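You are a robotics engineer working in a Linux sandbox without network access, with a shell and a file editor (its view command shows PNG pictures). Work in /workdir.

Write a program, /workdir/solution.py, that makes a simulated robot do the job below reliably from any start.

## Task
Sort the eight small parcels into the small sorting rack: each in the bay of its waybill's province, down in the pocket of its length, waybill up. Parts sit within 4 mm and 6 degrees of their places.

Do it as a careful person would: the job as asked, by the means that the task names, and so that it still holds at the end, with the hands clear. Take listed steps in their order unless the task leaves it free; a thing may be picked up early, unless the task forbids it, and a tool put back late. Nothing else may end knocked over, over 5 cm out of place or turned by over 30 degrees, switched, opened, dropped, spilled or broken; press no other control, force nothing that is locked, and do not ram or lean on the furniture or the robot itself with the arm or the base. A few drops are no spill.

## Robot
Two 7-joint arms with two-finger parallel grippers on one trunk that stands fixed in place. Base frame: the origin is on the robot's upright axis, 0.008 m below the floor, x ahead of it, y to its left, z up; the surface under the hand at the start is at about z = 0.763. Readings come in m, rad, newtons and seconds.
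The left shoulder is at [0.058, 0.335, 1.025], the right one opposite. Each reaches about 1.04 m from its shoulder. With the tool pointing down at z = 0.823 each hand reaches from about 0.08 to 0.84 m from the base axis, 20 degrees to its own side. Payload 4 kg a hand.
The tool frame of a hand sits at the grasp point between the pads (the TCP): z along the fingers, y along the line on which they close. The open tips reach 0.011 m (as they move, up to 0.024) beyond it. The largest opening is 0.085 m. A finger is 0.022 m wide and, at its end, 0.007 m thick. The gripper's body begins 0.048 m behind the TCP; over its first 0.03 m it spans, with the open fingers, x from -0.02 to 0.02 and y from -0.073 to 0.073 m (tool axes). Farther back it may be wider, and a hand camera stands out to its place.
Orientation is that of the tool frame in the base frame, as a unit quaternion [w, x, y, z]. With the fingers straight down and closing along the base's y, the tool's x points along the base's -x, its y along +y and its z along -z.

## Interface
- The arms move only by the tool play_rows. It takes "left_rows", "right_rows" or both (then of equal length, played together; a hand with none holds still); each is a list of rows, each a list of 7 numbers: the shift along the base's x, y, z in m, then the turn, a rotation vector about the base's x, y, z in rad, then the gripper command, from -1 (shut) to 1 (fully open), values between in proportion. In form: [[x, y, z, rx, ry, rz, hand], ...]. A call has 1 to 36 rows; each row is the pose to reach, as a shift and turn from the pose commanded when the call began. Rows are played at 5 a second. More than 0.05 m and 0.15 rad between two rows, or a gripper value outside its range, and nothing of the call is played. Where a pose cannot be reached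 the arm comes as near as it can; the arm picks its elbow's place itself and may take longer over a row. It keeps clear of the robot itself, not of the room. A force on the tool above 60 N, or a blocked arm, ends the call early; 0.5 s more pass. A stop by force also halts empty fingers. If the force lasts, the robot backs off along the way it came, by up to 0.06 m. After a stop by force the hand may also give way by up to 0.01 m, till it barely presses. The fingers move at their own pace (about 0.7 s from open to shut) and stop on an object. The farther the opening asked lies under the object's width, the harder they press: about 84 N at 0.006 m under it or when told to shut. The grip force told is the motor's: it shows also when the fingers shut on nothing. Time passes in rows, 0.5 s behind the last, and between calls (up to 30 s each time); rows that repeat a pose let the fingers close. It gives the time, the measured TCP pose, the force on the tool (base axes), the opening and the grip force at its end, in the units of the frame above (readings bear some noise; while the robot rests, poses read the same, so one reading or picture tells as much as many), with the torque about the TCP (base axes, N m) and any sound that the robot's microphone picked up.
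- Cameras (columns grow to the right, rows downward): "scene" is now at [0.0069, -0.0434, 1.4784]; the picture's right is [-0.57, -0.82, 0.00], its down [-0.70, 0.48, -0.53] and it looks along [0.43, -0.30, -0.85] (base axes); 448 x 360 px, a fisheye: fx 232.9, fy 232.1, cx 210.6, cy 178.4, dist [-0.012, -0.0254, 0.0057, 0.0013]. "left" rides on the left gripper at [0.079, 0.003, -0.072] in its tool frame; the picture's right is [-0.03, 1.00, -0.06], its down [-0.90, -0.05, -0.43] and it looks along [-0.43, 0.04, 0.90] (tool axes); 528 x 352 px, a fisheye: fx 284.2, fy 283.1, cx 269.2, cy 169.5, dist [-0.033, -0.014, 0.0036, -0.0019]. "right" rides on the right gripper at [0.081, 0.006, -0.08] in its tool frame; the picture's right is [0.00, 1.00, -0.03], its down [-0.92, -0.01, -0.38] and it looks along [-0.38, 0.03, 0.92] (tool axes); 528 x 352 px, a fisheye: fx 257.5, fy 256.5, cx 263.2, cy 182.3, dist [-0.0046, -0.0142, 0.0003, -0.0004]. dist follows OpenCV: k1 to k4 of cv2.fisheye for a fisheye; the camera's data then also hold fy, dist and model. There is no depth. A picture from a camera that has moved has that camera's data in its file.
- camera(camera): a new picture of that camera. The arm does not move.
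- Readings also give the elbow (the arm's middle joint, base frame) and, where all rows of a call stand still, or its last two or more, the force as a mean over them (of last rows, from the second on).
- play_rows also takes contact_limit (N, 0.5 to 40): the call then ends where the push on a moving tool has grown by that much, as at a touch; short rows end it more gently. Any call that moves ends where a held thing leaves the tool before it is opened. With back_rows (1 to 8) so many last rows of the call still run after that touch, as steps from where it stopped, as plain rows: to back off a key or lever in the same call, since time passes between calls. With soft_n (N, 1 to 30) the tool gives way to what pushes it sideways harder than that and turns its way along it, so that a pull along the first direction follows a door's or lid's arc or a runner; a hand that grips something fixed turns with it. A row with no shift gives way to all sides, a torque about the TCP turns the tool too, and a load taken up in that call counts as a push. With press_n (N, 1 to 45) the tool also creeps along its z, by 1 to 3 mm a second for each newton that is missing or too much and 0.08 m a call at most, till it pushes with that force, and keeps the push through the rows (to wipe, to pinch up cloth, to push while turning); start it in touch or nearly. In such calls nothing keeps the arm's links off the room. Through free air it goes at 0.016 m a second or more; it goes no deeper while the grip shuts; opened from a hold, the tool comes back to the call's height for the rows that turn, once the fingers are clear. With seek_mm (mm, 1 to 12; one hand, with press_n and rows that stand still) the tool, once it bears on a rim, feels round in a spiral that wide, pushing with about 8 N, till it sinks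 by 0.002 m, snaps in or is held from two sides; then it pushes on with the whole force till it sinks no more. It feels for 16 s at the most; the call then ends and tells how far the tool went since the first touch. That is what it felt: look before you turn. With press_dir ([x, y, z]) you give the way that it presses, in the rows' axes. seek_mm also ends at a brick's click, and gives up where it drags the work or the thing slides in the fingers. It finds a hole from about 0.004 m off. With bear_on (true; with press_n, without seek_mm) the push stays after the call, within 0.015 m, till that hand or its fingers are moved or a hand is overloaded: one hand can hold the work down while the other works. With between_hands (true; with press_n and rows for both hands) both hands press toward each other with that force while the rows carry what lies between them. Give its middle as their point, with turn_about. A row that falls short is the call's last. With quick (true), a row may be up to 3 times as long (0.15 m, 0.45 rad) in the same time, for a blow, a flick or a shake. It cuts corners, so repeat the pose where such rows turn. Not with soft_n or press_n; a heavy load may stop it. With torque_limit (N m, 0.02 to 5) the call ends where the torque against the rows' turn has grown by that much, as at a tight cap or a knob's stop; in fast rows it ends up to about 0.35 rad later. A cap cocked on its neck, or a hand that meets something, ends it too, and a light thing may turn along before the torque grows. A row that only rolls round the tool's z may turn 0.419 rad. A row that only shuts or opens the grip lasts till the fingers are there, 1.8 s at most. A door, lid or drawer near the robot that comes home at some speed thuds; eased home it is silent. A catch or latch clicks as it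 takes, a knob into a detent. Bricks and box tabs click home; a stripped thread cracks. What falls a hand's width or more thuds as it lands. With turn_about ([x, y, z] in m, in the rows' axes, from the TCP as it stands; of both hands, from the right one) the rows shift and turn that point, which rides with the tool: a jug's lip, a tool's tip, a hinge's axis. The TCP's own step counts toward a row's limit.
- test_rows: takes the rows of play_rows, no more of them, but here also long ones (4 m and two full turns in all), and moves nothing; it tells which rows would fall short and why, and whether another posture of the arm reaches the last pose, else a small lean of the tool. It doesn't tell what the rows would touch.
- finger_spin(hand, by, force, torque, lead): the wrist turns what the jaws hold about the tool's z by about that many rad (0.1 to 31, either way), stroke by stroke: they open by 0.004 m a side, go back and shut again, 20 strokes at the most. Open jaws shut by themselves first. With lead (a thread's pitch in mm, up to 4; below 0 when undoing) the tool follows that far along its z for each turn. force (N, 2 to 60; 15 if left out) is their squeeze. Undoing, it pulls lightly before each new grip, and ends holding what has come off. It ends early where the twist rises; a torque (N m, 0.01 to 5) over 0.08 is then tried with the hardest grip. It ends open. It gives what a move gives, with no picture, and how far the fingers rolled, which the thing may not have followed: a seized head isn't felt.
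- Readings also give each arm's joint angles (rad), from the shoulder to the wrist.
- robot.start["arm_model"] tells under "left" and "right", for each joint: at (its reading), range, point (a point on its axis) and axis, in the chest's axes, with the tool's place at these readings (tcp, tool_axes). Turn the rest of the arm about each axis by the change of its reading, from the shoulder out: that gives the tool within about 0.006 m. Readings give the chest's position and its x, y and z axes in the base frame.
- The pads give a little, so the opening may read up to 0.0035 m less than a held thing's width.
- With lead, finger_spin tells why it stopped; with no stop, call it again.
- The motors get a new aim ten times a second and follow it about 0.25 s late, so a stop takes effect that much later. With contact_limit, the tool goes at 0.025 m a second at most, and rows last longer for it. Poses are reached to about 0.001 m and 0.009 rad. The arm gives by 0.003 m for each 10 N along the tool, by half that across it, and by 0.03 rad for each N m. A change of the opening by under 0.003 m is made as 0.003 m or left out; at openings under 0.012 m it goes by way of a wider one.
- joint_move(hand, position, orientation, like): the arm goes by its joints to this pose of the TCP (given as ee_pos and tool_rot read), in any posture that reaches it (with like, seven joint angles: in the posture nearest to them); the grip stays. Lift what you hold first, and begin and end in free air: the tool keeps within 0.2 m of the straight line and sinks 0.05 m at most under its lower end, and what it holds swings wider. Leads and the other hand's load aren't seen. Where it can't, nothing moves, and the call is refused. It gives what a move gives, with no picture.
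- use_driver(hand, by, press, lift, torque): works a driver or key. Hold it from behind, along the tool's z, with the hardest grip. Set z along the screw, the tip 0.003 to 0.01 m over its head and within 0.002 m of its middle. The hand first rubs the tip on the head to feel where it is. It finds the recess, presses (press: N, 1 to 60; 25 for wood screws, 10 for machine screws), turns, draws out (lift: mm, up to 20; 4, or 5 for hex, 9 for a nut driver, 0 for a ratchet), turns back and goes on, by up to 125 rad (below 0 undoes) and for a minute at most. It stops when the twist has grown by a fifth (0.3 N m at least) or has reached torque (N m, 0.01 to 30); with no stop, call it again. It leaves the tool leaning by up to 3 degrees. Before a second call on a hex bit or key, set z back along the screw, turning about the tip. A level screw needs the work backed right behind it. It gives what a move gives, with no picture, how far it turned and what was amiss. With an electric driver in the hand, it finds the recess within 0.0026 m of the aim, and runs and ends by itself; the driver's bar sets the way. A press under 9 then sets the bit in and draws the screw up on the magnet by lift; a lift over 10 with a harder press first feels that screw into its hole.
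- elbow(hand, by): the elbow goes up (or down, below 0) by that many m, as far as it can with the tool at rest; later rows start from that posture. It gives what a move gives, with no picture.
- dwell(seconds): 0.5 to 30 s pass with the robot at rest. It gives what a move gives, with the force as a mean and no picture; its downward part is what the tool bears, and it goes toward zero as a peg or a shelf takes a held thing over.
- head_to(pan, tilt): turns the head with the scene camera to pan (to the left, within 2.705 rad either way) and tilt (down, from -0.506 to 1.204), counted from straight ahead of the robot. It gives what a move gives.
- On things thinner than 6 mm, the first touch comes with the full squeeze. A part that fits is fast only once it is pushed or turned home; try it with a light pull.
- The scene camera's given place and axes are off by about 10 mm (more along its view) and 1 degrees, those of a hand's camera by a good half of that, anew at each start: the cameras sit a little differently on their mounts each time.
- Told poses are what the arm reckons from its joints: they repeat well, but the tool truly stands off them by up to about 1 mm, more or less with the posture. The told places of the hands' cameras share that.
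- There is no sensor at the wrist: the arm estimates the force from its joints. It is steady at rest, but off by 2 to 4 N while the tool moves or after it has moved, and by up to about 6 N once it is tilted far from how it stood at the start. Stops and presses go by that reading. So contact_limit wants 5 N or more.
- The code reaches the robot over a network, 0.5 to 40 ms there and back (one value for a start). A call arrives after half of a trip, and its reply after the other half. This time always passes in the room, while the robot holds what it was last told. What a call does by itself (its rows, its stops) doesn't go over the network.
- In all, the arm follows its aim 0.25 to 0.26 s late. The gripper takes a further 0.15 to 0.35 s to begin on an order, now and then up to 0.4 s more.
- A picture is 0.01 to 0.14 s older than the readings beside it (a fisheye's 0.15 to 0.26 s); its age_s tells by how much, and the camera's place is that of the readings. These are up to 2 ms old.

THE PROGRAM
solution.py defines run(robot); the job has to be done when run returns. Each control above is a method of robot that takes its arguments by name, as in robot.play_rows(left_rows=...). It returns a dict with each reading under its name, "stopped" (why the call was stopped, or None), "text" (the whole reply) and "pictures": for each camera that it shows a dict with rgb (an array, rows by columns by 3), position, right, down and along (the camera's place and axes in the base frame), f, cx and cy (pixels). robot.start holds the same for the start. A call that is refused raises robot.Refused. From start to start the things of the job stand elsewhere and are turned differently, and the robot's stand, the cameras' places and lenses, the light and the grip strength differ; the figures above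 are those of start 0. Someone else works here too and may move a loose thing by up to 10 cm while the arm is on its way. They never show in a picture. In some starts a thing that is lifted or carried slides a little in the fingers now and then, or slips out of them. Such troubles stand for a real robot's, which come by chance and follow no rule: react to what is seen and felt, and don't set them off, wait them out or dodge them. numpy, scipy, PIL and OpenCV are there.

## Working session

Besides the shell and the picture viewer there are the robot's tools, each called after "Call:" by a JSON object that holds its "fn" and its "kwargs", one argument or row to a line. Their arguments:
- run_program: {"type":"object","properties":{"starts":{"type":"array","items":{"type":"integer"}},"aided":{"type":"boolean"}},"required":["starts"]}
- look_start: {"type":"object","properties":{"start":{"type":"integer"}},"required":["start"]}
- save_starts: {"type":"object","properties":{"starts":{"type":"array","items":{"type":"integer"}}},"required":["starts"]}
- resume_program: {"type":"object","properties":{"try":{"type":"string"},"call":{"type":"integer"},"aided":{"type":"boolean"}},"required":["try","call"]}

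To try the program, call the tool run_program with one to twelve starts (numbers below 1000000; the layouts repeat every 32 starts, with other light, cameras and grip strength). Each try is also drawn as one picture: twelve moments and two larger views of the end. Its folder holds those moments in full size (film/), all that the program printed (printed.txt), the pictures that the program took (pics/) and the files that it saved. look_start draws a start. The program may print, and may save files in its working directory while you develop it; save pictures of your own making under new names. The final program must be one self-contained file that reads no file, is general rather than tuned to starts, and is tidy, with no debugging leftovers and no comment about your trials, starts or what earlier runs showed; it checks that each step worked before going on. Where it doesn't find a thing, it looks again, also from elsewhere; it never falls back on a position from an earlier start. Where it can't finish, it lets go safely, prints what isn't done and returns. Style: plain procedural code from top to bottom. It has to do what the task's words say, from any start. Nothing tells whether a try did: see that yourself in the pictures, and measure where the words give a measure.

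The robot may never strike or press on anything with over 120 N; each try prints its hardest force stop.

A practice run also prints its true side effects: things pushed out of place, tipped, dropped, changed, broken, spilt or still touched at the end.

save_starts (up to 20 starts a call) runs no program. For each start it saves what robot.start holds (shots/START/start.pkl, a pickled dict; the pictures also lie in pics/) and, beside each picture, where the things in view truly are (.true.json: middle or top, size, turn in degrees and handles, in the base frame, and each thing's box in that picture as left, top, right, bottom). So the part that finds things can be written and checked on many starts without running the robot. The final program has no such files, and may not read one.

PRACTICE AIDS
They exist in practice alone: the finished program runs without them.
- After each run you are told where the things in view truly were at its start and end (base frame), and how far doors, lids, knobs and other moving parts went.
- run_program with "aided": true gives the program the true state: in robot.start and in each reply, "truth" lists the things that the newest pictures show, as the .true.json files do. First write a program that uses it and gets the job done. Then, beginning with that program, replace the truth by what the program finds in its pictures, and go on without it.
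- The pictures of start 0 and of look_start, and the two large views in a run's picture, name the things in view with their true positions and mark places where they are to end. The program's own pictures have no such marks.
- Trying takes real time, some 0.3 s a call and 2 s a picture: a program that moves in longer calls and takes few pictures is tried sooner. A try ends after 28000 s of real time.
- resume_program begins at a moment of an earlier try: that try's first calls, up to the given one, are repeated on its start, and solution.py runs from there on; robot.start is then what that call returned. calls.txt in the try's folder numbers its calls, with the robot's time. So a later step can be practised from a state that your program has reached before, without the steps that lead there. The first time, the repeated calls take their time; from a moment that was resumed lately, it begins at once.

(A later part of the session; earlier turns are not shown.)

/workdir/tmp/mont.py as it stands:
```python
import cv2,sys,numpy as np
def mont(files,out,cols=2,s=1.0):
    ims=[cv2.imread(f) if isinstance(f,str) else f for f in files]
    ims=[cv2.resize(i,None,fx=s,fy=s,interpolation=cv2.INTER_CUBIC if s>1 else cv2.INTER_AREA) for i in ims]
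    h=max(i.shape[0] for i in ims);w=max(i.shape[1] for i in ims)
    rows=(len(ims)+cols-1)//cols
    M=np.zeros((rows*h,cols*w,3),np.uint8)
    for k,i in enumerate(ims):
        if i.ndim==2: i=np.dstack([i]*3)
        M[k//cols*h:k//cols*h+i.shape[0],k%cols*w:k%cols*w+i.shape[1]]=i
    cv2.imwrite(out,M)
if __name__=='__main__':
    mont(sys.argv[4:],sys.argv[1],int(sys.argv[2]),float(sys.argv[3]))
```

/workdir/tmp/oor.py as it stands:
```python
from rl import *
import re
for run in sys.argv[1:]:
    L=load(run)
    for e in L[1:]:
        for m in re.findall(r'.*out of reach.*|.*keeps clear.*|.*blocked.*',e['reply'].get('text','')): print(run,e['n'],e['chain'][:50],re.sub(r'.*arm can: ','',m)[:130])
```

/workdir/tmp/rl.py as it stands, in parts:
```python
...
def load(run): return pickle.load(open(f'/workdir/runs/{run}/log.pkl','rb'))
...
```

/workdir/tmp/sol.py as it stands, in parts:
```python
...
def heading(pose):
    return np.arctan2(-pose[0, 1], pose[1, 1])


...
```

```bash
cd /workdir && cat src/e_plan.py; cat src/z_log.py src/z_exp.py; cat tmp/g3.py tmp/pl.sh tmp/show.sh tmp/ed.py; tmp/build.sh clean
```

```text
# ---------------------------------------------------------------- planning

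def is_seated(job, kind, pose):
    error = np.linalg.inv(seat_pose(job, kind)) @ pose
    return (abs(error[:3, 3]) < [0.0045, 0.0045, 0.005]).all() and abs(error[0, 0]) > 0.996 and error[2, 2] > 0.997


def unsorted(job):
    return [kind for kind in KINDS if kind not in job["parcels"] or not is_seated(job, kind, job["parcels"][kind])]


def obstacles(job, but=None):
    """Boxes for the table and the rack's two steps, all up to their rims, and for the parcels that lie anywhere."""
    boxes = [(job["rack"], np.array([-2, -2, -1]), np.array([2, 2, job["scale"] * RIM]))]
    for front, floor in ROWS:
        corners = [front, -RACK_HALF_WIDTH, -1], [front + ROW_DEPTH, RACK_HALF_WIDTH, floor + RIM]
        boxes.append((job["rack"], *job["scale"] * np.array(corners)))
    return boxes + [parcel_box(job, kind, pose) for kind, pose in job["parcels"].items() if kind != but]


@functools.cache
def hand_points(opening):
    return np.vstack([box_points(low, high, (3, 2, 3)) for low, high in hand_parts(opening) + WRIST_PARTS])


def clearance(boxes, points):
    return min([box_distance(box, points).min() for box in boxes], default=1.0)


def grips(job, kind, turns, tilts):
    """Ways to grip a parcel from the faces that the turns bring up: tool pose in its frame, span and merit."""
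    size = parcel_size(job, kind)
    for turn in turns:
        length, span, height = np.round(abs(size @ turn[:3, :3]), 5)
        if span > 0.07 or abs((job["parcels"][kind] @ turn)[2, 1]) > 0.72:
            continue
        face = frame(-UP * size / 2) @ turn @ frame(UP * height / 2)
        deepest = min(height - job["scale"] * POCKET_DEPTH - 0.004, 0.027)
        for tilt, along, depth in itertools.product(tilts, (0, -0.22, 0.22, -0.36, 0.36),
                                                    {deepest, min(deepest, 0.017), 0.01}):
            lowest = tip_reach(span) * np.cos(tilt) + 0.011 * abs(np.sin(tilt))
            grip = face @ hand_pose((along * length, 0, lowest - depth), 0, tilt)
            if clearance([parcel_box(job, kind, frame())], apply(grip, hand_points(FULL_OPENING))) > 0.004:
                yield grip, span, np.log(depth / 0.027) - 1.5 * (tilt - 0.35) ** 2 - 10 * along ** 2


def strain(job, hand, pose, stretch):
    """How awkward a pose is for an arm; infinite if it lies over stretch out of reach or past the wrist's stops."""
    outward = unit((pose[:3, 3] - shoulder(hand)) * [1, 1, 0])
    camera_side, fingers, beyond = unit(pose[:3, 0] * [1, 1, 0]), pose[:3, 2], max(overreach(hand, pose))
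    if beyond > stretch or fingers @ outward < -0.42 or fingers[2] > -0.3 or camera_side[0] < -0.8:
        return np.inf
    wrist = local(job["rack"], pose[:3, 3] - WRIST_LENGTH * fingers)
    off_table = (max(abs(wrist[1]) - 0.45, 0) + max(wrist[0] - 0.15, 0)) * (1 + fingers[2])
    crossing = max(-HANDS[hand] * pose[1, 3] - 0.1, 0)
    return (25 * max(beyond, 0) + 40 * off_table + 4 * crossing + 2 * max(fingers[2] + 0.7, 0)
            + 0.2 * (1 - camera_side @ outward) ** 2)


def plan_transfer(job, kind, choices, goals, to_pocket):
    """The best way to bring a parcel with one of these grips to one of the goals (pose, merit), or None."""
    boxes, best = obstacles(job, kind), {"score": -np.inf}
    for (grip, span, merit), hand in itertools.product(choices, HANDS):
        pick = job["parcels"][kind] @ grip
        merit -= strain(job, hand, pick, 0.002 if to_pocket else 0.06)
        if merit <= best["score"]:
            continue
        leant = within_reach(hand, pick)
        rooms = {gap: clearance(boxes, apply(leant, hand_points(span + 2 * gap))) for gap in (0.003, 0.0045, 0.008)}
        ease, gap = max((400 * min(room - 0.0035, 0) + 60 * (gap - 0.008), gap) for gap, room in rooms.items())
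        if rooms[gap] < 0:
            continue
        merit += ease - sum(near(pick, tried, 0.012, 0.15) for tried in job["tries"][kind])
        for (goal, worth), way_round in itertools.product(goals, BOTH_WAYS_ROUND):
            place = goal @ way_round @ grip
            score = merit + worth - strain(job, hand, place, -0.004)
            if score <= best["score"]:
                continue
            room = min(clearance(boxes, apply(place, hand_points(span + 2 * RELEASE_GAP))),
                       clearance(boxes[3:], parcel_points(job, kind, goal)))
            score += 400 * min(room - 0.0035, 0)
            if room > 0 and score > best["score"]:
                best = {"score": score, "kind": kind, "hand": hand, "grip": grip, "span": span, "gap": gap,
                        "goal": goal @ way_round, "way_round": way_round, "to_pocket": to_pocket}
    return best if "grip" in best else None


def plan_delivery(job, kind):
    """Plan to grip a parcel across its width, with its waybill in the camera's view, and take it to its pocket."""
    choices = grips(job, kind, BOTH_WAYS_ROUND, (0.35, 0.2, 0.5, 0.62, 0, 0.75, 0.88))
    return plan_transfer(job, kind, choices, [(seat_pose(job, kind), 0)], True)


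def resting_poses(job, kind, attitudes):
    """Poses with these attitudes (yaw, pitch, roll) that are free on the trays, amid where the parcels lay at first."""
    floor, boxes = job["rack"][2, 3] + job["scale"] * TRAY_FLOOR, obstacles(job, kind)[1:]
    for side in HANDS.values():
        places = [place for place in job["tray_places"] if side * local(job["rack"], place)[1] > 0]
        for place, attitude in itertools.product(places, attitudes):
            pose = frame(turn=Rotation.from_euler("ZYX", attitude).as_rotvec())
            body = parcel_points(job, kind, pose)
            middle = 0.4 * place + 0.6 * np.mean(places, axis=0)
            shift = np.r_[(middle - body.mean(0))[:2], floor - body[:, 2].min()]
            if clearance(boxes, body + shift) > 0.012:
                yield moved(pose, shift)


def plan_detour(job, kind):
    """Plan to lay a parcel on a tray, or to stand it on its end there, so that it can be delivered next."""
    goals = []
    for pose in resting_poses(job, kind, [(0.5, 0, 0)] + [(0.5 + i * np.pi / 3, np.pi / 2, 0) for i in range(6)]):
        delivery = plan_delivery(dict(job, parcels=job["parcels"] | {kind: pose}), kind)
        goals += [(pose, delivery["score"])] if delivery else []
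    return plan_transfer(job, kind, grips(job, kind, BOX_TURNS, (0.78, 0.38, 0, -0.38, -0.58, -0.78)), goals, False)


def plan_removal(job, kind):
    """Plan to lift a parcel out of a tight place and lay it on a tray, whichever side is up."""
    goals = [(pose, 0) for pose in resting_poses(job, kind, [(1.5, 0, i * np.pi / 2) for i in range(4)])]
    return plan_transfer(job, kind, grips(job, kind, BOX_TURNS, (0.2, 0, -0.2)), goals, False)


def plan_drag(job, kind):
    """Plan to drag a parcel away from what hems it in, with the shut fingers pressed on its top."""
    boxes, body = obstacles(job, kind)[1:], parcel_points(job, kind, job["parcels"][kind])
    yaws = np.arange(-6, 6) * np.pi / 6
    shift = max([DRAG_LENGTH * np.array([np.cos(yaw), np.sin(yaw), 0]) for yaw in yaws],
                key=lambda shift: sum(min(clearance([box], body + shift), DRAG_LENGTH) for box in boxes))
    top = np.r_[body.mean(0)[:2], body[:, 2].max() + tip_reach(0)]
    touches = [(hand, within_reach(hand, hand_pose(top, yaw, 0))) for hand in HANDS for yaw in yaws]
    plan = max([{"score": 400 * min(clearance(boxes, apply(touch, hand_points(0))) - 0.008, 0)
                 - strain(job, hand, touch, 0), "kind": kind, "hand": hand, "touch": touch, "shift": shift}
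                for hand, touch in touches], key=lambda plan: plan["score"])
    return plan if plan["score"] > -3 and clearance(boxes, body) < DRAG_LENGTH else None


def plan_next(job):
    """Plan for a parcel that has tumbled, else for the one that is easiest to deliver, else for any that can move."""
    kinds = [kind for kind in unsorted(job) if kind in job["parcels"] and len(job["tries"][kind]) < MAX_TRIES]
    tumbled = [kind for kind in kinds if job["parcels"][kind][2, 2] < 0.9]
    for group, planner in ((tumbled, plan_delivery), (tumbled, plan_detour), (kinds, plan_delivery),
                           (kinds, plan_detour), (kinds, plan_removal), (kinds, plan_drag)):
        plans = [plan for kind in group if (plan := planner(job, kind))]
        if plans:
            return max(plans, key=lambda plan: plan["score"] + 0.5 * (plan["hand"] == job["busy_hand"]))
    return None


def carrying_path(job, hand, load, goal):
    """Poses that take the hand with its load (points in the tool frame) to above the goal, just clear of everything."""
    start, boxes = tool_pose(job, hand), obstacles(job)
    behind = max(local(job["rack"], start[:3, 3])[0] - 0.09, 0)
    poses = subdivided([start, moved(start, -behind * job["rack"][:3, 0]), goal], 0.02)
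    body = np.vstack([load, hand_points(job["opening"][hand])])
    heights = []
    for pose in poses:
        points = apply(within_reach(hand, pose), body)
        rise = job["rack"][2, 3] + 0.055 * job["scale"] - points[:, 2].min()
        for box in boxes[1:]:
            corners = apply(box[0], box_points(*box[1:]))
            outline = cv2.convexHull(np.float32(corners[:, :2]))
            over = [cv2.pointPolygonTest(outline, point[:2], True) > -0.025 for point in points]
            rise = max(rise, corners[:, 2].max() - points[over, 2].min(initial=9.0))
        heights.append(pose[2, 3] + rise + 0.02)
    heights = np.minimum(np.maximum.accumulate(heights), np.maximum.accumulate(heights[::-1])[::-1])
    return [at_height(pose, height) for pose, height in zip(poses, heights)]

import pickle as _pickle, sys as _sys, time as _time, traceback as _tb
np.set_printoptions(suppress=True, linewidth=200, precision=2)
_LOG = []
_F = open("log.txt", "w")
_T0 = _time.time()


def _say(*a):
    print(*a, file=_F, flush=True)


class _Proxy:
    def __init__(self, robot):
        self._r, self.start, self.Refused, self.n, self.last = robot, robot.start, robot.Refused, 0, dict(robot.start)

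    def __getattr__(self, name):
        def call(**kw):
            f, chain, job = _sys._getframe(1), [], None
            while f and f.f_code.co_name != "run":
                chain.append(f.f_code.co_name)
                job = f.f_locals.get("job", job)
                f = f.f_back
            chain = "<".join(c for c in chain if c not in ("play", "take_view", "<genexpr>", "_w"))
            try:
                r = getattr(self._r, name)(**kw)
            except self.Refused as e:
                _say("REFUSED", name, chain, e)
                raise
            self.n += 1
            self.last.update(r)
            entry = dict(n=self.n, name=name, kw=kw, chain=chain, reply=r, last={k: v for k, v in self.last.items() if k.startswith(("left", "right", "time"))})
            if job is not None:
                entry["job"] = _pickle.loads(_pickle.dumps({k: v for k, v in job.items() if k not in ("robot", "readings")}))
            _LOG.append(entry)
            if name == "camera":
                _say(self.n, "PIC", kw["camera"], chain, round(_time.time() - _T0), round(_time.process_time()))
            else:
                h = "left" if "left_rows" in kw or kw.get("hand") == "left" else "right"
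                nums = hand_numbers(tool_pose({"readings": r}, h))
                _say(self.n, f"{r['time_s']:.1f}", h[0], chain, np.round(nums[:3] * 1e3, 1), np.round(np.degrees(nums[3:]), 1), "F", r[h + "_force"],
                     "g", r[h + "_grip_width"], r[h + "_grip_force"], np.round(r[h + "_joint angles"], 1), "STOP " + str(r["stopped"]) if r["stopped"] else "")
            return r
        return call


def _wrap(name, show):
    f = globals()[name]

    def _w(*a, **k):
        r = f(*a, **k)
        try:
            _say("   ", name, show(r, *a))
        except Exception as e:
            _say("   ", name, "show failed", repr(e))
        return r
    globals()[name] = _w


def _six(p):
    return None if p is None else np.r_[p[:3, 3] * 1e3, Rotation.from_matrix(p[:3, :3]).as_euler("ZYX", degrees=True)].round(1)


_D = np.array([1e3, 1e3, 1e3, 57.3, 57.3, 57.3])
_wrap("plan_next", lambda r, job: r and "grip" in r and (r["kind"], r["hand"], r["to_pocket"], round(float(r["score"]), 2), "gap", r["gap"], "grip", (r["grip"][:3, 3] * 1e3).round(), "parcel", _six(job["parcels"][r["kind"]]).round(), "pick", (hand_numbers(job["parcels"][r["kind"]] @ r["grip"]) * _D)[3:].round(), "place", (hand_numbers(r["goal"] @ r["grip"]) * _D)[3:].round()))
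_wrap("fit_carton", lambda r, *a: (_six(r[1]), round(float(r[0]), 2)))
_wrap("find_waybill_side", lambda r, *a: _six(r))
_wrap("plan_drag", lambda r, *a: r and (r["kind"], r["hand"], round(float(r["score"]), 2), (hand_numbers(r["touch"]) * _D).round(), (r["shift"] * 1e3).round()))
_wrap("grip_parcel", lambda r, job, *a: (r, job["firm"]))
_wrap("fit_rack", lambda r, job, *a: (round(r[1], 2), r[2], _six(np.linalg.inv(job["rack"]) @ r[0]["rack"])[:4]))
_wrap("measure_held", lambda r, *a: None if r is None else (hand_numbers(np.linalg.inv(r)) * [1e3, 1e3, 1e3, 57.3, 57.3, 57.3]).round(1))
_wrap("note_parcels", lambda r, job, *a: [k[0][:3] + k[1][0] for k in r])
_run = run


def run(robot):
    t0 = _time.time()
    try:
        proxy = _Proxy(robot)
        _run(proxy)
    except BaseException:
        _tb.print_exc(file=_F)
        print('CRASH', _tb.format_exc()[-300:])
    _say("real time", _time.time() - t0)
    _pickle.dump([dict(n=0, name="start", reply=robot.start)] + _LOG, open("log.pkl", "wb"))
_count = [0]
_G = open("grips.txt", "w")


def transfer(job, plan):
    hand, kind = plan["hand"], plan["kind"]
    job["tries"][kind].append(job["parcels"][kind] @ plan["grip"])
    view = reach_for(job, plan)
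    if not view:
        return
    job["tries"][kind] *= MAX_TRIES
    mode = ["still", "moving", "dwell", "one"][_count[0]]
    _count[0] += 1
    w = plan["span"]

    def rows(n):
        a = np.zeros((n, 6))
        if mode == "moving":
            a[:, 2] = 0.0015 * np.sin(np.pi * (np.arange(n) + 1) / n)
        return a
    for s in np.arange(1.0, 3.3, 0.25):
        set_opening(job, hand, w + 0.008)
        job["opening"][hand] = w - s / 1e3
        out = []
        for n in (1, 1, 1, 1, 1, 1, 1, 1, 1) if mode == "one" else (4, 4, 4, 10, 20):
            if mode == "dwell" and out:
                job["readings"].update(job["robot"].dwell(seconds=n * 0.2 + 0.5))
                stop = None
            else:
                stop = play(job, hand, rows(n))
            r = job["readings"]
            out.append("%.1f/%.0f%s" % ((w - r[hand + "_grip_width"]) * 1e3, r[hand + "_grip_force"], "!" if stop else ""))
        print(mode, s, " ".join(out), file=_G, flush=True)
    let_go(job, hand)
    if _count[0] == 4:
        raise RuntimeError("enough")
from rl import *
import glob,os
out=pickle.load(open('grips.pkl','rb')) if os.path.exists('grips.pkl') else {}
for r in sorted(glob.glob('/workdir/runs/0*')):
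    r=os.path.basename(r)
    if r in out or int(r[:3])<10 or not os.path.exists(f'/workdir/runs/{r}/log.pkl'): continue
    try: L=load(r)
    except Exception: continue
    rows=[]
    for e in L[1:]:
        if e.get('name')!='play_rows' or 'job' not in e: continue
        h='left' if 'left_rows' in e['kw'] else 'right'
        rows.append((e['n'],h,e['chain'],(e['kw'][h+'_rows'][-1][6]+1)*42.5,e['reply'][h+'_grip_width']*1e3,e['reply'][h+'_grip_force'],e['reply']['stopped'],e['job']['scale']*52,e['reply']['time_s']))
    out[r]=rows;del L
pickle.dump(out,open('grips.pkl','wb'))
for r,rows in out.items():
    if int(r[:3])<int(sys.argv[1]): continue
    o=[]
    for a,b in zip(rows,rows[1:]):
        if 'grip' in a[2] and 'grip' not in b[2] and abs(a[7]-a[3]-2.5)<2.5: o.append('%s%.1f/%.1f/%.0f%s'%(a[1][0],a[7]-a[3],a[4]-a[3],a[5],'!' if a[6] else ''))
    print(r[:3],r[9:],'w%.0f'%rows[-1][7] if rows else '',' '.join(o[:9]).replace('3.8/',''))
#!/bin/bash
# pl.sh run: plans, stops, drops, searches
awk '/^[0-9]/{n=$1} /plan_next|DROP|find_waybill_side|fit_carton|REFUSED|plan_drag/{print n, $0} /STOP/{s=$0; sub(/.*STOP/,"",s); print n, "  STOP", $4, s} /grip_parcel \(F/{print n,$0}' /workdir/runs/$1/log.txt | sed -E "s/array//g; s/'//g; s/[(),]//g; s/  +/ /g; s/\[ /[/g; s/([0-9])\.([] ])/\1\2/g; s/plan_next //; s/ gap 0.008//; s/ True//; s/; the commanded.*//; s/stopped in row//; s/(left|right) hand://; s/the force on the tool changed by as much as was asked/contact/; s/-0([] ])/0\1/g; s/np.float64//; s/(JIA|ZHE|HEN|SHA)[A-Z]+ (s|l)[a-z]+/\1\2/" | grep -vE "grip \[0 0 -?[0-9]\] parcel \[.* 0 0\] pick" | cut -c1-150
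#!/bin/bash
# show.sh run first last : log lines between call numbers
awk -v a=$2 -v b=$3 '/^[0-9]/{n=$1} n>=a&&n<=b' /workdir/runs/$1/log.txt | sed -E 's/<transfer//; s/<sort_parcels//; s/<survey_rack//; s/( g [0-9.]+ [0-9.]+) \[[^]]*\]/\1/; s/; the commanded pose.*//; s/stopped in row/row/; s/ \((left|right) hand\)//; s/the force on the tool changed by as much as was asked/contact/; s/array//g; s/  +/ /g; s/\[ /[/g'"; s/'//g" | cut -c1-210
def sub(f,a,b):
    f='/workdir/src/'+f
    s=open(f).read();assert s.count(a)==1,(f,a,s.count(a));open(f,'w').write(s.replace(a,b))
def subdef(f,name,b):
    f='/workdir/src/'+f
    s=open(f).read();i=s.index('def '+name+'(');j=s.find('\n\n\n',i);j=len(s) if j<0 else j+1
    open(f,'w').write(s[:i]+b+s[j:])
```

```bash
cd /workdir && head -12 runs/035_start100/grips.txt; echo; cut -c1-260 runs/034_start27/grips.txt; echo; cut -c1-260 runs/034_start23/grips.txt; cd tmp; python3 g3.py 25
```

```text
still 1.0 -0.1/2 -0.1/2 -0.1/2 -0.1/2 -0.1/2
still 1.25 0.5/2 0.5/3 0.5/2 0.5/2 0.5/2
still 1.5 0.5/2 0.5/3 0.5/2 0.5/3 0.5/3
still 1.75 0.5/2 0.5/3 0.5/2 0.5/2 0.5/3
still 2.0 0.5/4 0.5/3 0.5/4 0.5/3 0.5/3
still 2.25 0.5/5 0.5/5 0.5/5 0.5/5 0.5/5
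still 2.5 0.5/6 0.5/6 0.5/6 0.5/6 0.5/5
still 2.75 0.5/6 0.5/5 0.5/6 0.5/5 0.5/6
still 3.0 0.5/5 0.5/6 0.5/6 0.5/5 0.5/5
still 3.25 0.8/8 0.8/8 0.8/8 0.8/7 0.8/7
moving 1.0 0.5/2 0.5/2 0.5/2 0.5/2 0.5/2
moving 1.25 0.5/3 0.5/3 0.5/3 0.5/3 0.5/3

ZHE short right fast 1.3/14n1.2 1.3/13 1.3/13 1.3/13 1.3/13 1.3/12 1.3/13 1.3/13 1.3/13 1.3/13 1.3/13 1.3/13 1.3/12 1.3/13 1.3/13 1.3/13 1.3/13 1.3/12 1.3/13 1.3/13 1.3/13 1.3/13
JIA short right slow 1.3/10n1.2 1.3/9 1.3/10 1.3/9 1.3/10 1.3/9 2.1/11 2.1/10 1.6/6 2.1/8 2.1/11 2.1/7 2.1/10 2.1/6 -6.3/0!
SHA long right slow 0.50:0.2/1 0.75:0.5/2 1.00:0.2/0 1.25:0.5/3 1.50:0.5/4n0.3 1.75:0.5/4 2.00:0.5/4 2.25:6.2/27! 2.50:2.4/0n4.6
HEN long right fast 1.50:0.5/4n0.6 1.75:0.8/5 2.00:0.8/4 2.25:1.3/1!
HEN short left slow 0.50:0.2/0 0.75:0.2/0 1.00:0.5/2 1.25:0.2/1 1.50:0.5/3n0.4 1.75:0.8/3 2.00:0.8/4 2.25:0.8/4 2.50:1.3/1!n1.3
SHA short left fast 1.50:0.5/4n0.4 1.75:0.8/4 2.00:0.8/5 2.25:2.1/0!
ZHE long left fast 1.3/12n1.2 1.3/13 1.3/13 1.3/13 1.3/13 1.3/13 1.3/13 1.3/13 1.3/13 1.3/13 1.3/13 1.3/13 1.3/13 1.3/13 1.3/13 1.3/13 1.3/13 1.3/13 1.3/13 1.3/13 1.3/13 1.3/13
JIA long left slow 1.3/13n1.4 1.3/13 1.3/13 1.3/13 1.3/13 1.3/14 1.3/13 1.3/13 1.3/13 1.3/13 1.3/13 1.3/13 1.3/13 1.3/13 1.3/13 1.3/13 1.3/13 1.3/13 1.3/14 1.3/14 1.3/13 1.3/13

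HEN short right fast 1.4/9n1.0 1.4/10 1.4/10 1.4/10 1.4/11 1.4/11 1.4/11 1.4/10 1.4/11 1.4/11 1.4/11 1.4/11 1.4/11 1.4/10 1.4/11 1.4/10 1.4/11 1.4/10 1.4/10 1.4/10 1.4/11 1.4/11
JIA short right slow 1.4/10n1.0 1.4/11 1.4/10 1.4/10 1.4/11 1.4/11 1.4/10 1.4/11 1.4/10 1.4/11 1.4/10 1.4/11 1.4/10 1.4/11 1.4/10 1.4/11 1.4/10 1.4/11 1.4/12 1.4/11 1.4/10 1.4/10
JIA long right slow 0.50:0.1/1 0.75:0.1/0 1.00:0.1/2 1.25:0.4/3 1.50:0.4/2n0.5 1.75:-2.3/0! 2.00:1.7/0 2.25:1.7/0
SHA short right fast 1.50:0.4/3n0.5 1.75:0.4/3 2.00:2.5/0! 2.25:2.5/0
SHA long right slow 0.50:0.1/0 0.75:0.1/0 1.00:0.4/2 1.25:0.4/3 1.50:0.4/2n0.2 1.75:-1.5/0! 2.00:1.7/0 2.25:1.7/0
HEN long left fast 1.50:-0.2/1!n3.8 1.75:1.7/0 2.00:1.7/0 2.25:1.7/0
ZHE long left fast 1.4/11n1.0 1.4/12 1.4/10 1.4/11 1.4/10 1.4/11 1.4/11 1.4/11 1.4/11 1.4/10 1.4/11 1.4/10 1.4/11 1.4/10 1.4/10 1.4/11 1.4/11 1.4/10 1.4/10 1.4/10 1.4/12 1.4/10
ZHE short left slow 1.4/10n1.2 1.4/10 1.4/10 1.4/10 1.4/10 1.4/10 1.4/10 1.4/11 1.4/10 1.4/10 1.4/10 1.4/12 1.4/11 1.4/10 1.4/10 1.4/10 1.4/12 1.4/11 1.4/10 1.4/10 1.4/10 1.4/11
026 22 w52 r3.3/21 r3.3/22 r3.3/22 r3.3/23 r3.3/23 l3.3/23 l3.3/23 l3.3/23 l3.3/23
026 23 w51 r2.3/9 r2.3/9 r2.3/10 r2.8/11 r2.3/10 r2.3/11 r2.8/11 l2.3/11 l2.3/11
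026 24 w50 r2.3/18 r2.3/17 r2.3/17 r2.3/17 r2.3/17 r2.3/18 r2.3/17 r2.3/18 r2.0/14
026 25 w54 r3.3/22 r3.3/22 r3.3/18 r3.3/22 r3.3/22 r3.3/24 l3.3/23 l3.3/23 l3.3/23
027 100 w48 r3.0/9 r3.0/8 r3.0/9 r3.0/8 l3.0/9 l3.0/8 l3.0/9 l3.0/8
027 101 w48 r2.8/18 r2.8/16 r2.8/21 l2.8/18 l2.8/20 l2.8/17 l2.8/18 r2.8/24
027 102 w54 r2.6/10 r2.6/10 r2.6/10 l2.6/9 l2.6/10 l2.6/10 l2.6/10 l2.6/10
027 103 w51 r1.8/9 r1.6/1.0/4 r1.1/0.5/3 r1.1/0.5/3 l1.4/0.7/4 l1.1/0.5/4 l1.1/0.5/4 l1.1/0.5/3
027 104 w56 r3.1/12 r3.1/14 r3.1/14 l3.1/13 l3.1/13 l3.1/14 l3.1/14 r3.1/14
027 30 w56 r1.6/0.4/3 r1.6/0.4/3 r1.9/-0.2/8 r1.4/0.4/3 r1.4/0.4/3 r1.4/0.4/2 l1.6/0.7/3 l1.9/0.6/3
028 22  
029 22  
030 22 w52 r23 l3.3/23 l3.3/22 l3.3/23 l3.3/23 r3.3/23 r3.3/23 r3.3/24 l23
032 24 w50 r2.3/21
033 27 w55 r2.4/13 r4.4/2.7/11 r10.0/0! r0.0/1 l1.9/1.0/4 l1.6/0.7/4 l1.6/0.7/4 l1.6/1.0/4 r1.6/1.0/4
033 29 w49 r2.3/23 r2.7/24 r2.7/18 r2.7/24 r2.7/24 r2.7/25 l2.7/23 r4.5/2.6/28 r2.3/16
033 31 w56 r2.4/18 r2.7/18 r2.4/17 r2.4/22 l2.7/16 l2.4/18 l2.7/18 l2.7/18 l2.4/18
033 33 w49 r2.6/24 r4.2/3.0/29 r2.6/26 r2.6/21 r2.6/29 r2.9/27 r2.9/28 l2.6/26 l2.6/26
034 23 w51 
034 27 w55 
035 100 w48 
```

Call:
{"fn": "run_program", "kwargs": {
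  "starts": [105]
}}

```text
start 105: the program ran to its end; ended at 423 s after 224 calls; force stops 0; side effects: none; picture: runs/036_start105/film.png
truly, at the start (base frame, m): long small parcel middle [0.745, -0.477, 0.782], turned 84.0 degrees; short small parcel middle [0.715, -0.376, 0.785], turned -50.0 degrees; short small parcel middle [0.548, 0.307, 0.783], turned -157.0 degrees; long small parcel middle [0.56, 0.21, 0.78], turned -91.0 degrees; short small parcel middle [0.693, 0.224, 0.786], turned -133.0 degrees; long small parcel middle [0.57, -0.385, 0.781], turned -86.0 degrees; long small parcel middle [0.68, 0.331, 0.783], turned 86.0 degrees; short small parcel middle [0.597, -0.474, 0.784], turned 12.0 degrees; small sorting rack middle [0.588, -0.068, 0.796], turned -102.0 degrees; green post tray middle [0.623, 0.272, 0.764], turned -91.0 degrees
truly, at the end (base frame, m): long small parcel middle [0.674, -0.131, 0.84], turned 78.0 degrees; short small parcel middle [0.513, -0.006, 0.796], turned -102.0 degrees; short small parcel middle [0.675, -0.041, 0.842], turned -103.0 degrees; long small parcel middle [0.511, -0.097, 0.791], turned -102.0 degrees; short small parcel middle [0.477, -0.175, 0.797], turned -103.0 degrees; long small parcel middle [0.709, 0.037, 0.839], turned -102.0 degrees; long small parcel middle [0.547, 0.072, 0.794], turned 78.0 degrees; short small parcel middle [0.64, -0.21, 0.843], turned 78.0 degrees; green post tray middle [0.623, 0.272, 0.764], turned -91.0 degrees; grey post tray middle [0.658, -0.423, 0.764], turned -85.0 degrees
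All eight parcels are in their pockets.
```

```bash
cd /workdir/tmp && cat > g4.py <<'E'
import pickle,collections,numpy as np
out=pickle.load(open('grips.pkl','rb'))
T=collections.defaultdict(lambda: collections.defaultdict(list))
for r,rows in out.items():
    st=int(r[9:])
    for a,b in zip(rows,rows[1:]):
        s=b[7]-b[3]
        if a[1]==b[1] and b[3]<a[3]-1 and 0.9<s<6.5 and 'let_go' not in b[2] and 'travel' not in b[2]:
            T[st][round(s*2)/2].append((b[4]-b[3],b[5],bool(b[6]) or (b[4]-b[3]<-0.1 and b[5]>4)))
for st in sorted(T):
    if any(x[2] for v in T[st].values() for x in v) or st in (100,102,103,104,9,2,30):
        print(st,' '.join('%.1f:%d%s(%.1f,%.0f)'%(s,len(v),'!'*sum(x[2] for x in v),np.median([x[0] for x in v]),np.median([x[1] for x in v])) for s,v in sorted(T[st].items())))
print([ (st,int(np.median([x[1] for x in T[st][4.0]]))) for st in sorted(T) if T[st][4.0]])
E
python3 g4.py; grep -h "STOP" ../runs/034_start23/log.txt | grep -v contact | sed 's/.*STOP//' | sort | uniq -c | cut -c1-250
```

```text
2 1.0:15(0.4,2) 1.5:18(0.4,3) 2.5:4!!(0.6,2) 3.5:4!(0.3,0) 4.5:1!(0.2,0)
8 1.5:2!(1.3,6) 2.5:4(2.3,10) 3.5:5(3.3,19)
9 1.5:2(1.0,2) 2.5:2(1.5,8) 3.5:8(2.1,12)
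15 1.5:2!(1.8,2) 2.5:2(1.6,4) 3.5:2(2.6,8) 4.5:10(3.4,12)
17 1.0:8(0.8,1) 1.5:12(0.7,3) 4.0:8!!(1.3,6)
23 1.0:9(0.6,1) 1.5:12!!!(1.1,2) 2.0:12!(0.3,0) 2.5:4(0.1,0) 3.0:6(0.1,0) 3.5:2(0.3,0) 4.0:110(2.4,10) 4.5:4(-0.0,0) 5.0:4(0.1,0) 5.5:4(0.3,0) 6.0:4(0.1,0) 6.5:2(-0.2,0)
25 1.0:5(0.5,0) 1.5:4!(0.8,2) 2.0:4(0.6,0) 2.5:4(0.0,0) 3.0:4(0.5,0) 3.5:4(0.2,0) 4.0:20(3.3,22) 4.5:4(-0.2,0) 5.0:4(-0.1,0) 5.5:4(0.0,0) 6.0:4(0.5,0) 6.5:2(-0.1,0)
27 1.0:19(0.5,2) 1.5:31(0.8,3) 2.0:18(0.9,4) 2.5:12!!!!(0.5,0) 3.5:8(0.6,1) 4.0:91!!(2.5,13) 4.5:5(0.7,2) 5.0:6(0.8,4) 5.5:2(0.2,0) 6.5:2(0.0,0)
30 1.0:18(0.2,2) 1.5:33(0.4,2) 2.0:8!!!(0.6,3)
33 1.0:6(0.5,1) 1.5:4(0.5,0) 2.0:3(0.1,0) 2.5:3(0.2,0) 3.5:3(0.2,0) 4.0:22!(2.6,26) 4.5:2(0.1,0) 5.0:2(0.3,0) 5.5:2(0.3,0) 6.5:2(-0.2,0)
100 1.0:5(0.6,2) 1.5:8(1.0,3) 2.0:8(1.4,4) 2.5:8(1.9,6) 3.0:8(2.4,6) 3.5:4(2.5,8) 4.0:8(3.0,8)
102 1.0:1(0.7,1) 1.5:1(0.7,3) 4.0:8(2.6,10)
103 1.0:8(0.5,3) 1.5:5(1.0,4) 4.0:1(1.8,9)
104 1.0:1(0.7,1) 1.5:1(0.9,4) 4.0:8(3.1,14)
[(6, 19), (12, 10), (13, 26), (14, 22), (16, 11), (17, 6), (18, 18), (19, 15), (21, 25), (22, 22), (23, 10), (24, 14), (25, 21), (27, 12), (28, 8), (29, 23), (31, 17), (33, 25), (100, 8), (101, 18), (102, 9), (103, 9), (104, 13)]
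      1  stopped in row 3 (left hand): the held thing left the tool; the commanded pose is now the measured one
      3  stopped in row 3 (right hand): the held thing left the tool; the commanded pose is now the measured one
```

```bash
cd /workdir/tmp && cat > g5.py <<'E'
import pickle,collections,numpy as np
out=pickle.load(open('grips.pkl','rb'))
for r,rows in out.items():
    if r[:3] in ('034',): continue
    for i,b in enumerate(rows):
        s=b[7]-b[3]
        if i>2 and b[3]<rows[i-1][3]-1 and 0.9<s<6.5 and 'let_go' not in b[2] and 'travel' not in b[2] and (b[6] or (b[4]-b[3]<-0.1 and b[5]>4)):
            print(r,b[0],b[2][:40].replace('set_opening<',''),'|',' '.join('%.1f/%.1f/%.0f%s'%(x[7]-x[3],x[4]-x[3],x[5],'!' if x[6] else '') for x in rows[i-4:i+5] if x[7]-x[3]>0))
E
python3 g5.py; grep -n -B1 -A2 "held thing left" ../runs/034_start23/calls.txt | cut -c1-400 | head -8; python3 - <<'E'
from rl import *
L=load('034_start23')
for e in L[1:]:
    if e['reply'].get('stopped') and 'held' in e['reply']['stopped']:
        print(e['reply']['text'][:900]);break
E
```

```text
012_start15 50 grip_parcel<transfer | 1.6/2.4/0! 2.6/1.4/4 3.6/2.4/7
012_start2 52 grip_parcel<transfer | 1.6/0.5/2 2.6/-0.3/0! 3.6/0.0/0
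012_start2 72 grip_parcel<transfer | 2.6/1.1/5 3.6/0.7/5 4.6/0.2/0!
012_start2 84 grip_parcel<transfer | 1.6/0.5/3 2.6/0.4/0! 3.6/0.3/0
012_start2 100 grip_parcel<transfer | 1.6/0.5/2 2.6/0.8/7 3.6/0.3/0!
012_start8 139 grip_parcel<transfer | 1.6/1.3/6! 2.6/2.3/9 2.6/-0.0/0!
021_start17 106 close_on<grip_parcel<transfe | 3.8/0.1/0!
021_start17 117 close_on<grip_parcel<transfe | 3.8/0.1/0!
023_start30 85 close_on<grip_parcel<transfe | 1.4/0.4/1 1.6/0.4/2 1.9/-0.5/7 1.9/-0.5/6 1.9/-0.5/6 1.9/-0.5/6 1.9/-0.5/6
023_start30 113 close_on<grip_parcel<transfe | 1.4/0.4/1 1.6/0.4/3 1.9/-0.2/8 1.9/-0.2/8 1.9/-0.2/8 1.9/-0.2/8 1.9/-0.2/8
026_start25 59 close_on<grip_lightly<grip_p | 1.1/1.1/4 1.4/1.4/5 1.6/1.6/4! 3.8/3.3/22 3.8/3.3/22
027_start30 113 close_on<grip_lightly<grip_p | 1.4/1.0/1 1.6/0.4/2 1.9/-0.2/8 1.9/-0.2/8 1.9/-0.2/8 1.9/-0.2/7 1.9/-0.2/8
033_start27 347 close_on<grip_parcel<transfe | 3.8/10.0/0!
033_start33 102 close_on<grip_lightly<grip_p | 2.7/0.2/1 3.3/0.8/1 3.9/1.1/7! 1.6/1.2/0 6.6/3.5/24 6.6/3.0/24 6.6/3.0/24
time_s: 300.8
left_ee_pos: [0.4202, 0.3798, 1.08]
left_tool_rot: [-0.002, 0.989, -0.001, 0.15]
left_force: [-0.8, 0.7, 0.4]
left_mean force: [-0.59, 0.69, 0.42]
left_ft_torque: [-0.21, -0.24, 0.09]
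left_grip_width: 0.0851
left_grip_force: 0.0
left_joint angles: [-1.033, -0.089, -0.759, 1.852, -0.155, 1.066, 0.323]
left_elbow: [0.0317, 0.298, 1.4433]
right_ee_pos: [0.5213, -0.4109, 0.807]
right_tool_rot: [-0.003, 0.984, 0.03, 0.175]
right_force: [-1.5, -0.8, -1.0]
right_mean force: [-1.39, -0.15, 0.1]
right_ft_torque: [0.19, -0.29, -0.18]
right_grip_width: 0.0536
right_grip_force: 0.0
right_joint angles: [-0.546, 0.618, -0.422, 2.105, 0.885, 0.185, -0.553]
right_elbow: [0.2631, -0.461, 1.3689]
right joints allow a turn about the tool's z of: [4.538, -4.014]
chest position: [0.0002, -0.0001, 1.0251]
chest axes: [[1.0, 0.0, 0.0], [0.0, 1.0, 0.0], [0.0, 0.0, 1.0]]
head pan, tilt: [-0.311, 0.
```

```bash
cd /workdir/tmp && ./pl.sh 033_start27 | head -40; python3 oor.py 033_start27 | head; cat sv.py
```

```text
64 DROP ZHEs 0.0
92 fit_carton [699.8 -304.7 775.9 7.2 -0.4 81.5] 0.53
92 fit_carton [700 -301.5 775.3 7.3 -1.1 -88.4] 0.52
92 find_waybill_side [700.5 -308.3 751.7 7.2 -0.4 171.5]
92 ZHEs right False -4.76 gap 0.003 grip [0 0 -61] parcel [700 -308 752 7 0 172] pick [16 44 -12] place [-91 -45 0]
141 STOP move<let_go<transfer<sort_parcels  2  the arm was blocked forearm on something outside
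167 fit_carton [671.7 -322.2 793.1 -1 87.7 4.4] 0.4
167 fit_carton [671.1 -323.6 792.5 38.9 -89.6 -45.2] 0.38
167 find_waybill_side [646.3 -320.3 795.9 126.7 89.7 -47.7]
167 ZHEs right False -1.15 grip [-40 0 -24] parcel [646 -320 796 127 90 -48] pick [-6 22 0] place [-91 22 0]
191 STOP move<set_down<transfer<sort_parcels  4  contact
204 fit_carton [651.7 -328.3 790.7 -8.7 87.9 -96.4] 0.46
204 find_waybill_side [651.2 -306.7 791.6 110 88.8 22.4]
204 ZHEs right -1.2 grip [-20 0 -6] parcel [651 -307 792 110 89 22] pick [88 -38 1] place [4 50 0]
222 fit_carton [651.4 -327.9 790.6 -171.7 -88 -100.2] 0.46
222 find_waybill_side [651.3 -305.5 792.4 91 89 3.1]
222 ZHEs right -1.36 grip [-20 0 5] parcel [651 -306 792 91 89 3] pick [88 -46 0] place [4 43 0]
240 fit_carton [651.4 -327.8 790.6 0.1 87.8 91.4] 0.47
240 find_waybill_side [651.4 -306 792.1 100.8 89.2 13.2]
240 ZHEs right -1.94 grip [-32 0 -5] parcel [651 -306 792 101 89 13] pick [88 -46 0] place [4 43 0]
247 ZHEs right -1.69 grip [-20 0 4] parcel [652 -304 794 9 89 -85] pick [93 -39 -2] place [4 50 0]
249 ZHEs right -1.54 grip [0 0 -6] parcel [652 -304 793 103 88 16] pick [87 -38 1] place [4 50 0]
264 fit_carton [651.4 -328.4 790.6 165.9 -88.1 102.1] 0.47
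264 find_waybill_side [651.4 -306 792.3 125.7 89.2 38.1]
264 ZHEs right -2.71 grip [-32 0 12] parcel [651 -306 792 126 89 38] pick [88 -46 1] place [4 43 0]
282 fit_carton [651.7 -328.2 790.6 179.3 -87.9 88.5] 0.45
282 find_waybill_side [651.4 -306.1 791.9 134.7 89.2 47.2]
282 ZHEs right -2.9 grip [-20 0 12] parcel [651 -306 792 135 89 47] pick [88 -47 1] place [4 43 0]
300 fit_carton [651.5 -328 790.7 -177.1 -87.8 -94.8] 0.47
300 find_waybill_side [651.3 -305.6 792.8 88 89.3 0 ]
300 ZHEs right -2.73 grip [-32 0 -5] parcel [651 -306 793 88 89 0] pick [88 -46 0] place [4 43 0]
320 fit_carton [651.6 -328.3 790.6 4.8 88 97.1] 0.46
320 find_waybill_side [651.5 -305.6 792.7 106.2 89.4 18.3]
320 ZHEs right -3.37 grip [-20 0 5] parcel [652 -306 793 106 89 18] pick [88 -46 0] place [4 43 0]
338 fit_carton [651.5 -328.1 790.5 -174.9 -88.3 -97.5] 0.46
338 find_waybill_side [651.3 -305.9 792.3 112.7 89.2 24.9]
347 STOP set_opening<close_on<grip_parcel<transfer<sort_parcels  3  the held thing left the tool
347 grip_parcel False
350 JIAs right -0.06 grip [0 0 -4] parcel [541 -315 789 138 -7 -5] pick [-44 13 5] place [4 20 0]
352 JIAs right -0.08 grip [0 0 -4] parcel [541 -314 788 139 -6 2] pick [-41 5 -2] place [4 11 0]
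033_start27 141 move<let_go<transfer<sort_parcels stopped in row 2 (right hand): the arm was blocked (forearm on something outside); the commanded pose is now the measured one
033_start27 1072 move<travel<look_at<search<sort_parcels row 21 (row 21: joint 1, 6 at its end (1 is at the shoulder); short by 0.017 m and 0.052 rad)
from rl import *
ims=[]
for a in sys.argv[3:]:
    r,ns,last=(a.split(':')+[None])[:3];L=load(r)
    for n in map(int,ns.split(',')):
        n+=L[n]['name']!='camera'
        ims.append(draw(L[n],L[int(last)]['job'] if last else None,rack=False))
mont(ims,'a.png',int(sys.argv[1]),float(sys.argv[2])/2)
```

View /workdir/runs/033_start27/film.png

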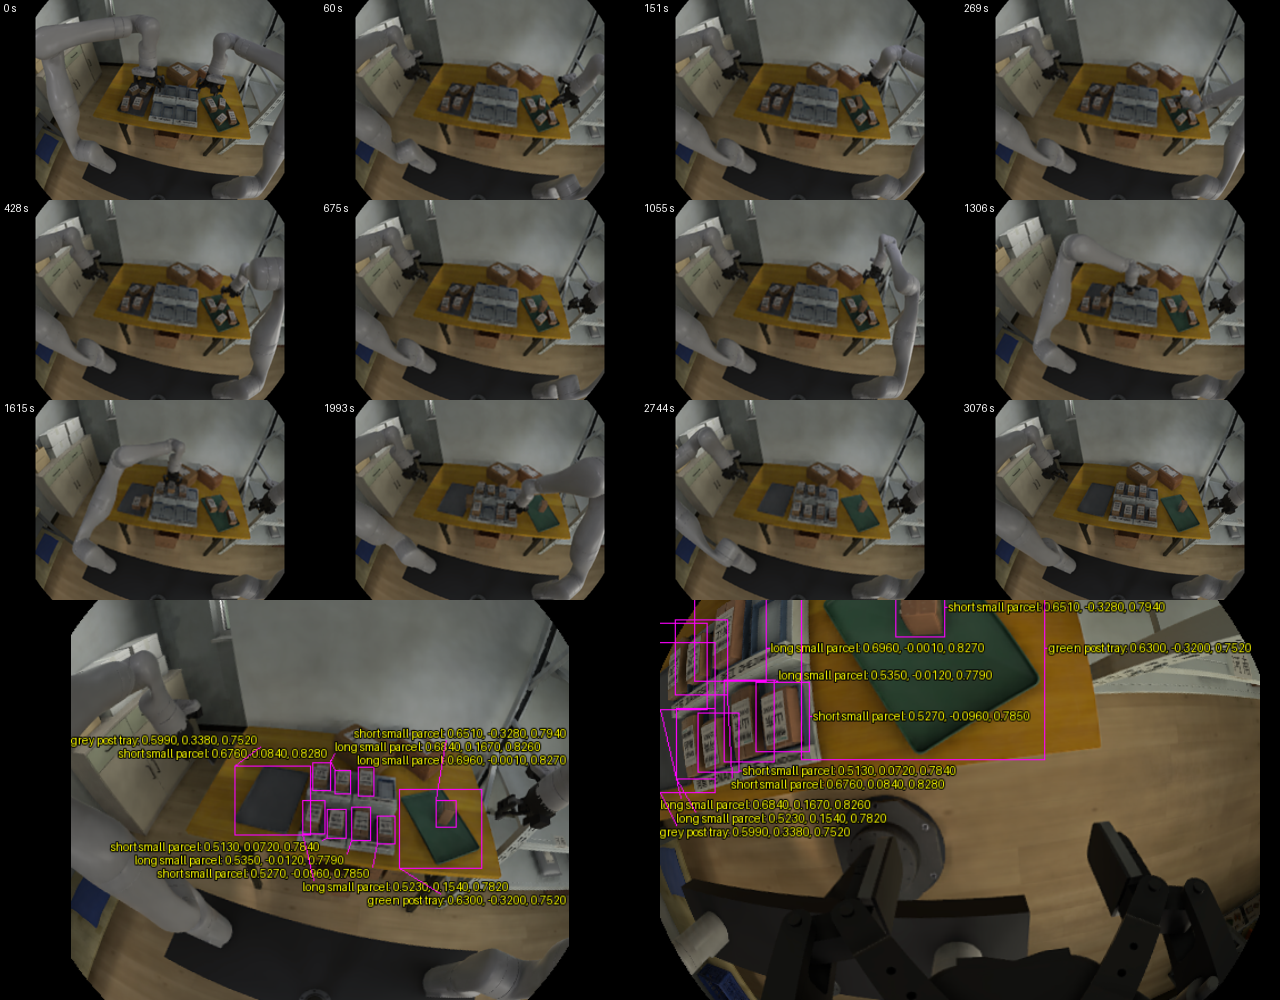

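```bash
cd /workdir/tmp && ./show.sh 033_start27 136 143; ./show.sh 033_start27 205 212; python3 - <<'E'
from rl import *
L=load('033_start27')
for n in (138,139,140,141): print(n,L[n]['reply']['right_elbow'],L[n]['reply']['right_joint angles'])
print(L[141]['job']['rack'][:3,3],heading(L[141]['job']['rack']))
E
python3 sv.py 3 1 033_start27:206,208,210
```

```text
136 302.2 r set_opening<close_on<grip_parcel [698.4 -299.8 811.9] [15.6 44.8 -11.8] F [-0.9, -1.6, -1.8] g 0.0473 4.6 
137 303.7 r set_opening<close_on<grip_parcel [698.4 -299.8 812.1] [15.8 44.8 -12.1] F [-1.2, -1.7, -1.7] g 0.0467 17.1 
 grip_parcel (True, True)
138 309.8 r move<carry<carry<set_down [675.2 -329.9 900.8] [-35.3 1.7 -6.2] F [-0.5, -2.0, -0.5] g 0.0467 17.9 
139 315.6 r move<carry<carry<set_down [647.5 -346.8 872.4] [-89.6 -45. 0.2] F [-0.3, -2.7, -5.6] g 0.0467 17.8 
140 317.1 r set_opening<let_go [647.1 -346.8 872.4] [-89.7 -45. 0. ] F [-0.9, -3.0, -4.6] g 0.0559 0.0 
141 318.7 r move<let_go [637.4 -335.6 873.9] [-90. -45.5 -0.4] F [0.1, -1.3, -2.6] g 0.0559 0.1 STOP row 2: the arm was blocked (forearm on something outside)
142 PIC right transfer 365 78
 note_parcels [JIAs]
143 325.0 r move<travel<park<unwind<make_room<look_at<search [420. -385.4 1079.7] [-0.1 17.5 -0.1] F [1.1, -1.6, -1.8] g 0.0848 0.0 
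205 528.9 r move<travel<reach_for [647.4 -313. 926. ] [84.6 -35.2 0.3] F [1.5, -0.9, -0.7] g 0.0713 0.1 
206 530.4 r move<travel<reach_for [650.7 -312.6 880.4] [88. -38.7 0.6] F [-0.8, -0.5, 0.1] g 0.0713 0.1 
207 PIC right reach_for 621 154
 note_parcels [JIAs, ZHEs]
208 535.0 r move<reach_for [652.9 -310.2 850.8] [88. -38.7 0.7] F [0.8, -1.3, -1.9] g 0.0713 0.0 
209 PIC right reach_for 627 156
 note_parcels [HENl, JIAs, ZHEs]
210 539.6 r move<reach_for [652.3 -311.2 813.7] [90. -38.5 -0.7] F [0.2, -1.1, 1.3] g 0.0713 0.1 
211 PIC right reach_for 633 158
 note_parcels [HENl, JIAs]
212 546.8 r move<travel<look_at<search<reach_for [604.1 -318.1 1013.8] [7.2 17.7 0.2] F [0.1, -3.1, -1.4] g 0.0853 0.1 
138 [0.3941, -0.3899, 1.2739] [-0.159, 0.946, -0.548, 0.944, -2.604, -1.421, 2.22]
139 [0.3413, -0.6281, 1.122] [-0.789, 1.353, -1.293, 1.03, -2.695, -1.354, 1.525]
140 [0.3413, -0.6281, 1.122] [-0.789, 1.353, -1.292, 1.028, -2.695, -1.356, 1.524]
141 [0.336, -0.6308, 1.1253] [-0.805, 1.346, -1.302, 1.093, -2.697, -1.321, 1.496]
[0.6 0.  0.7] 0.0725763401236031
```

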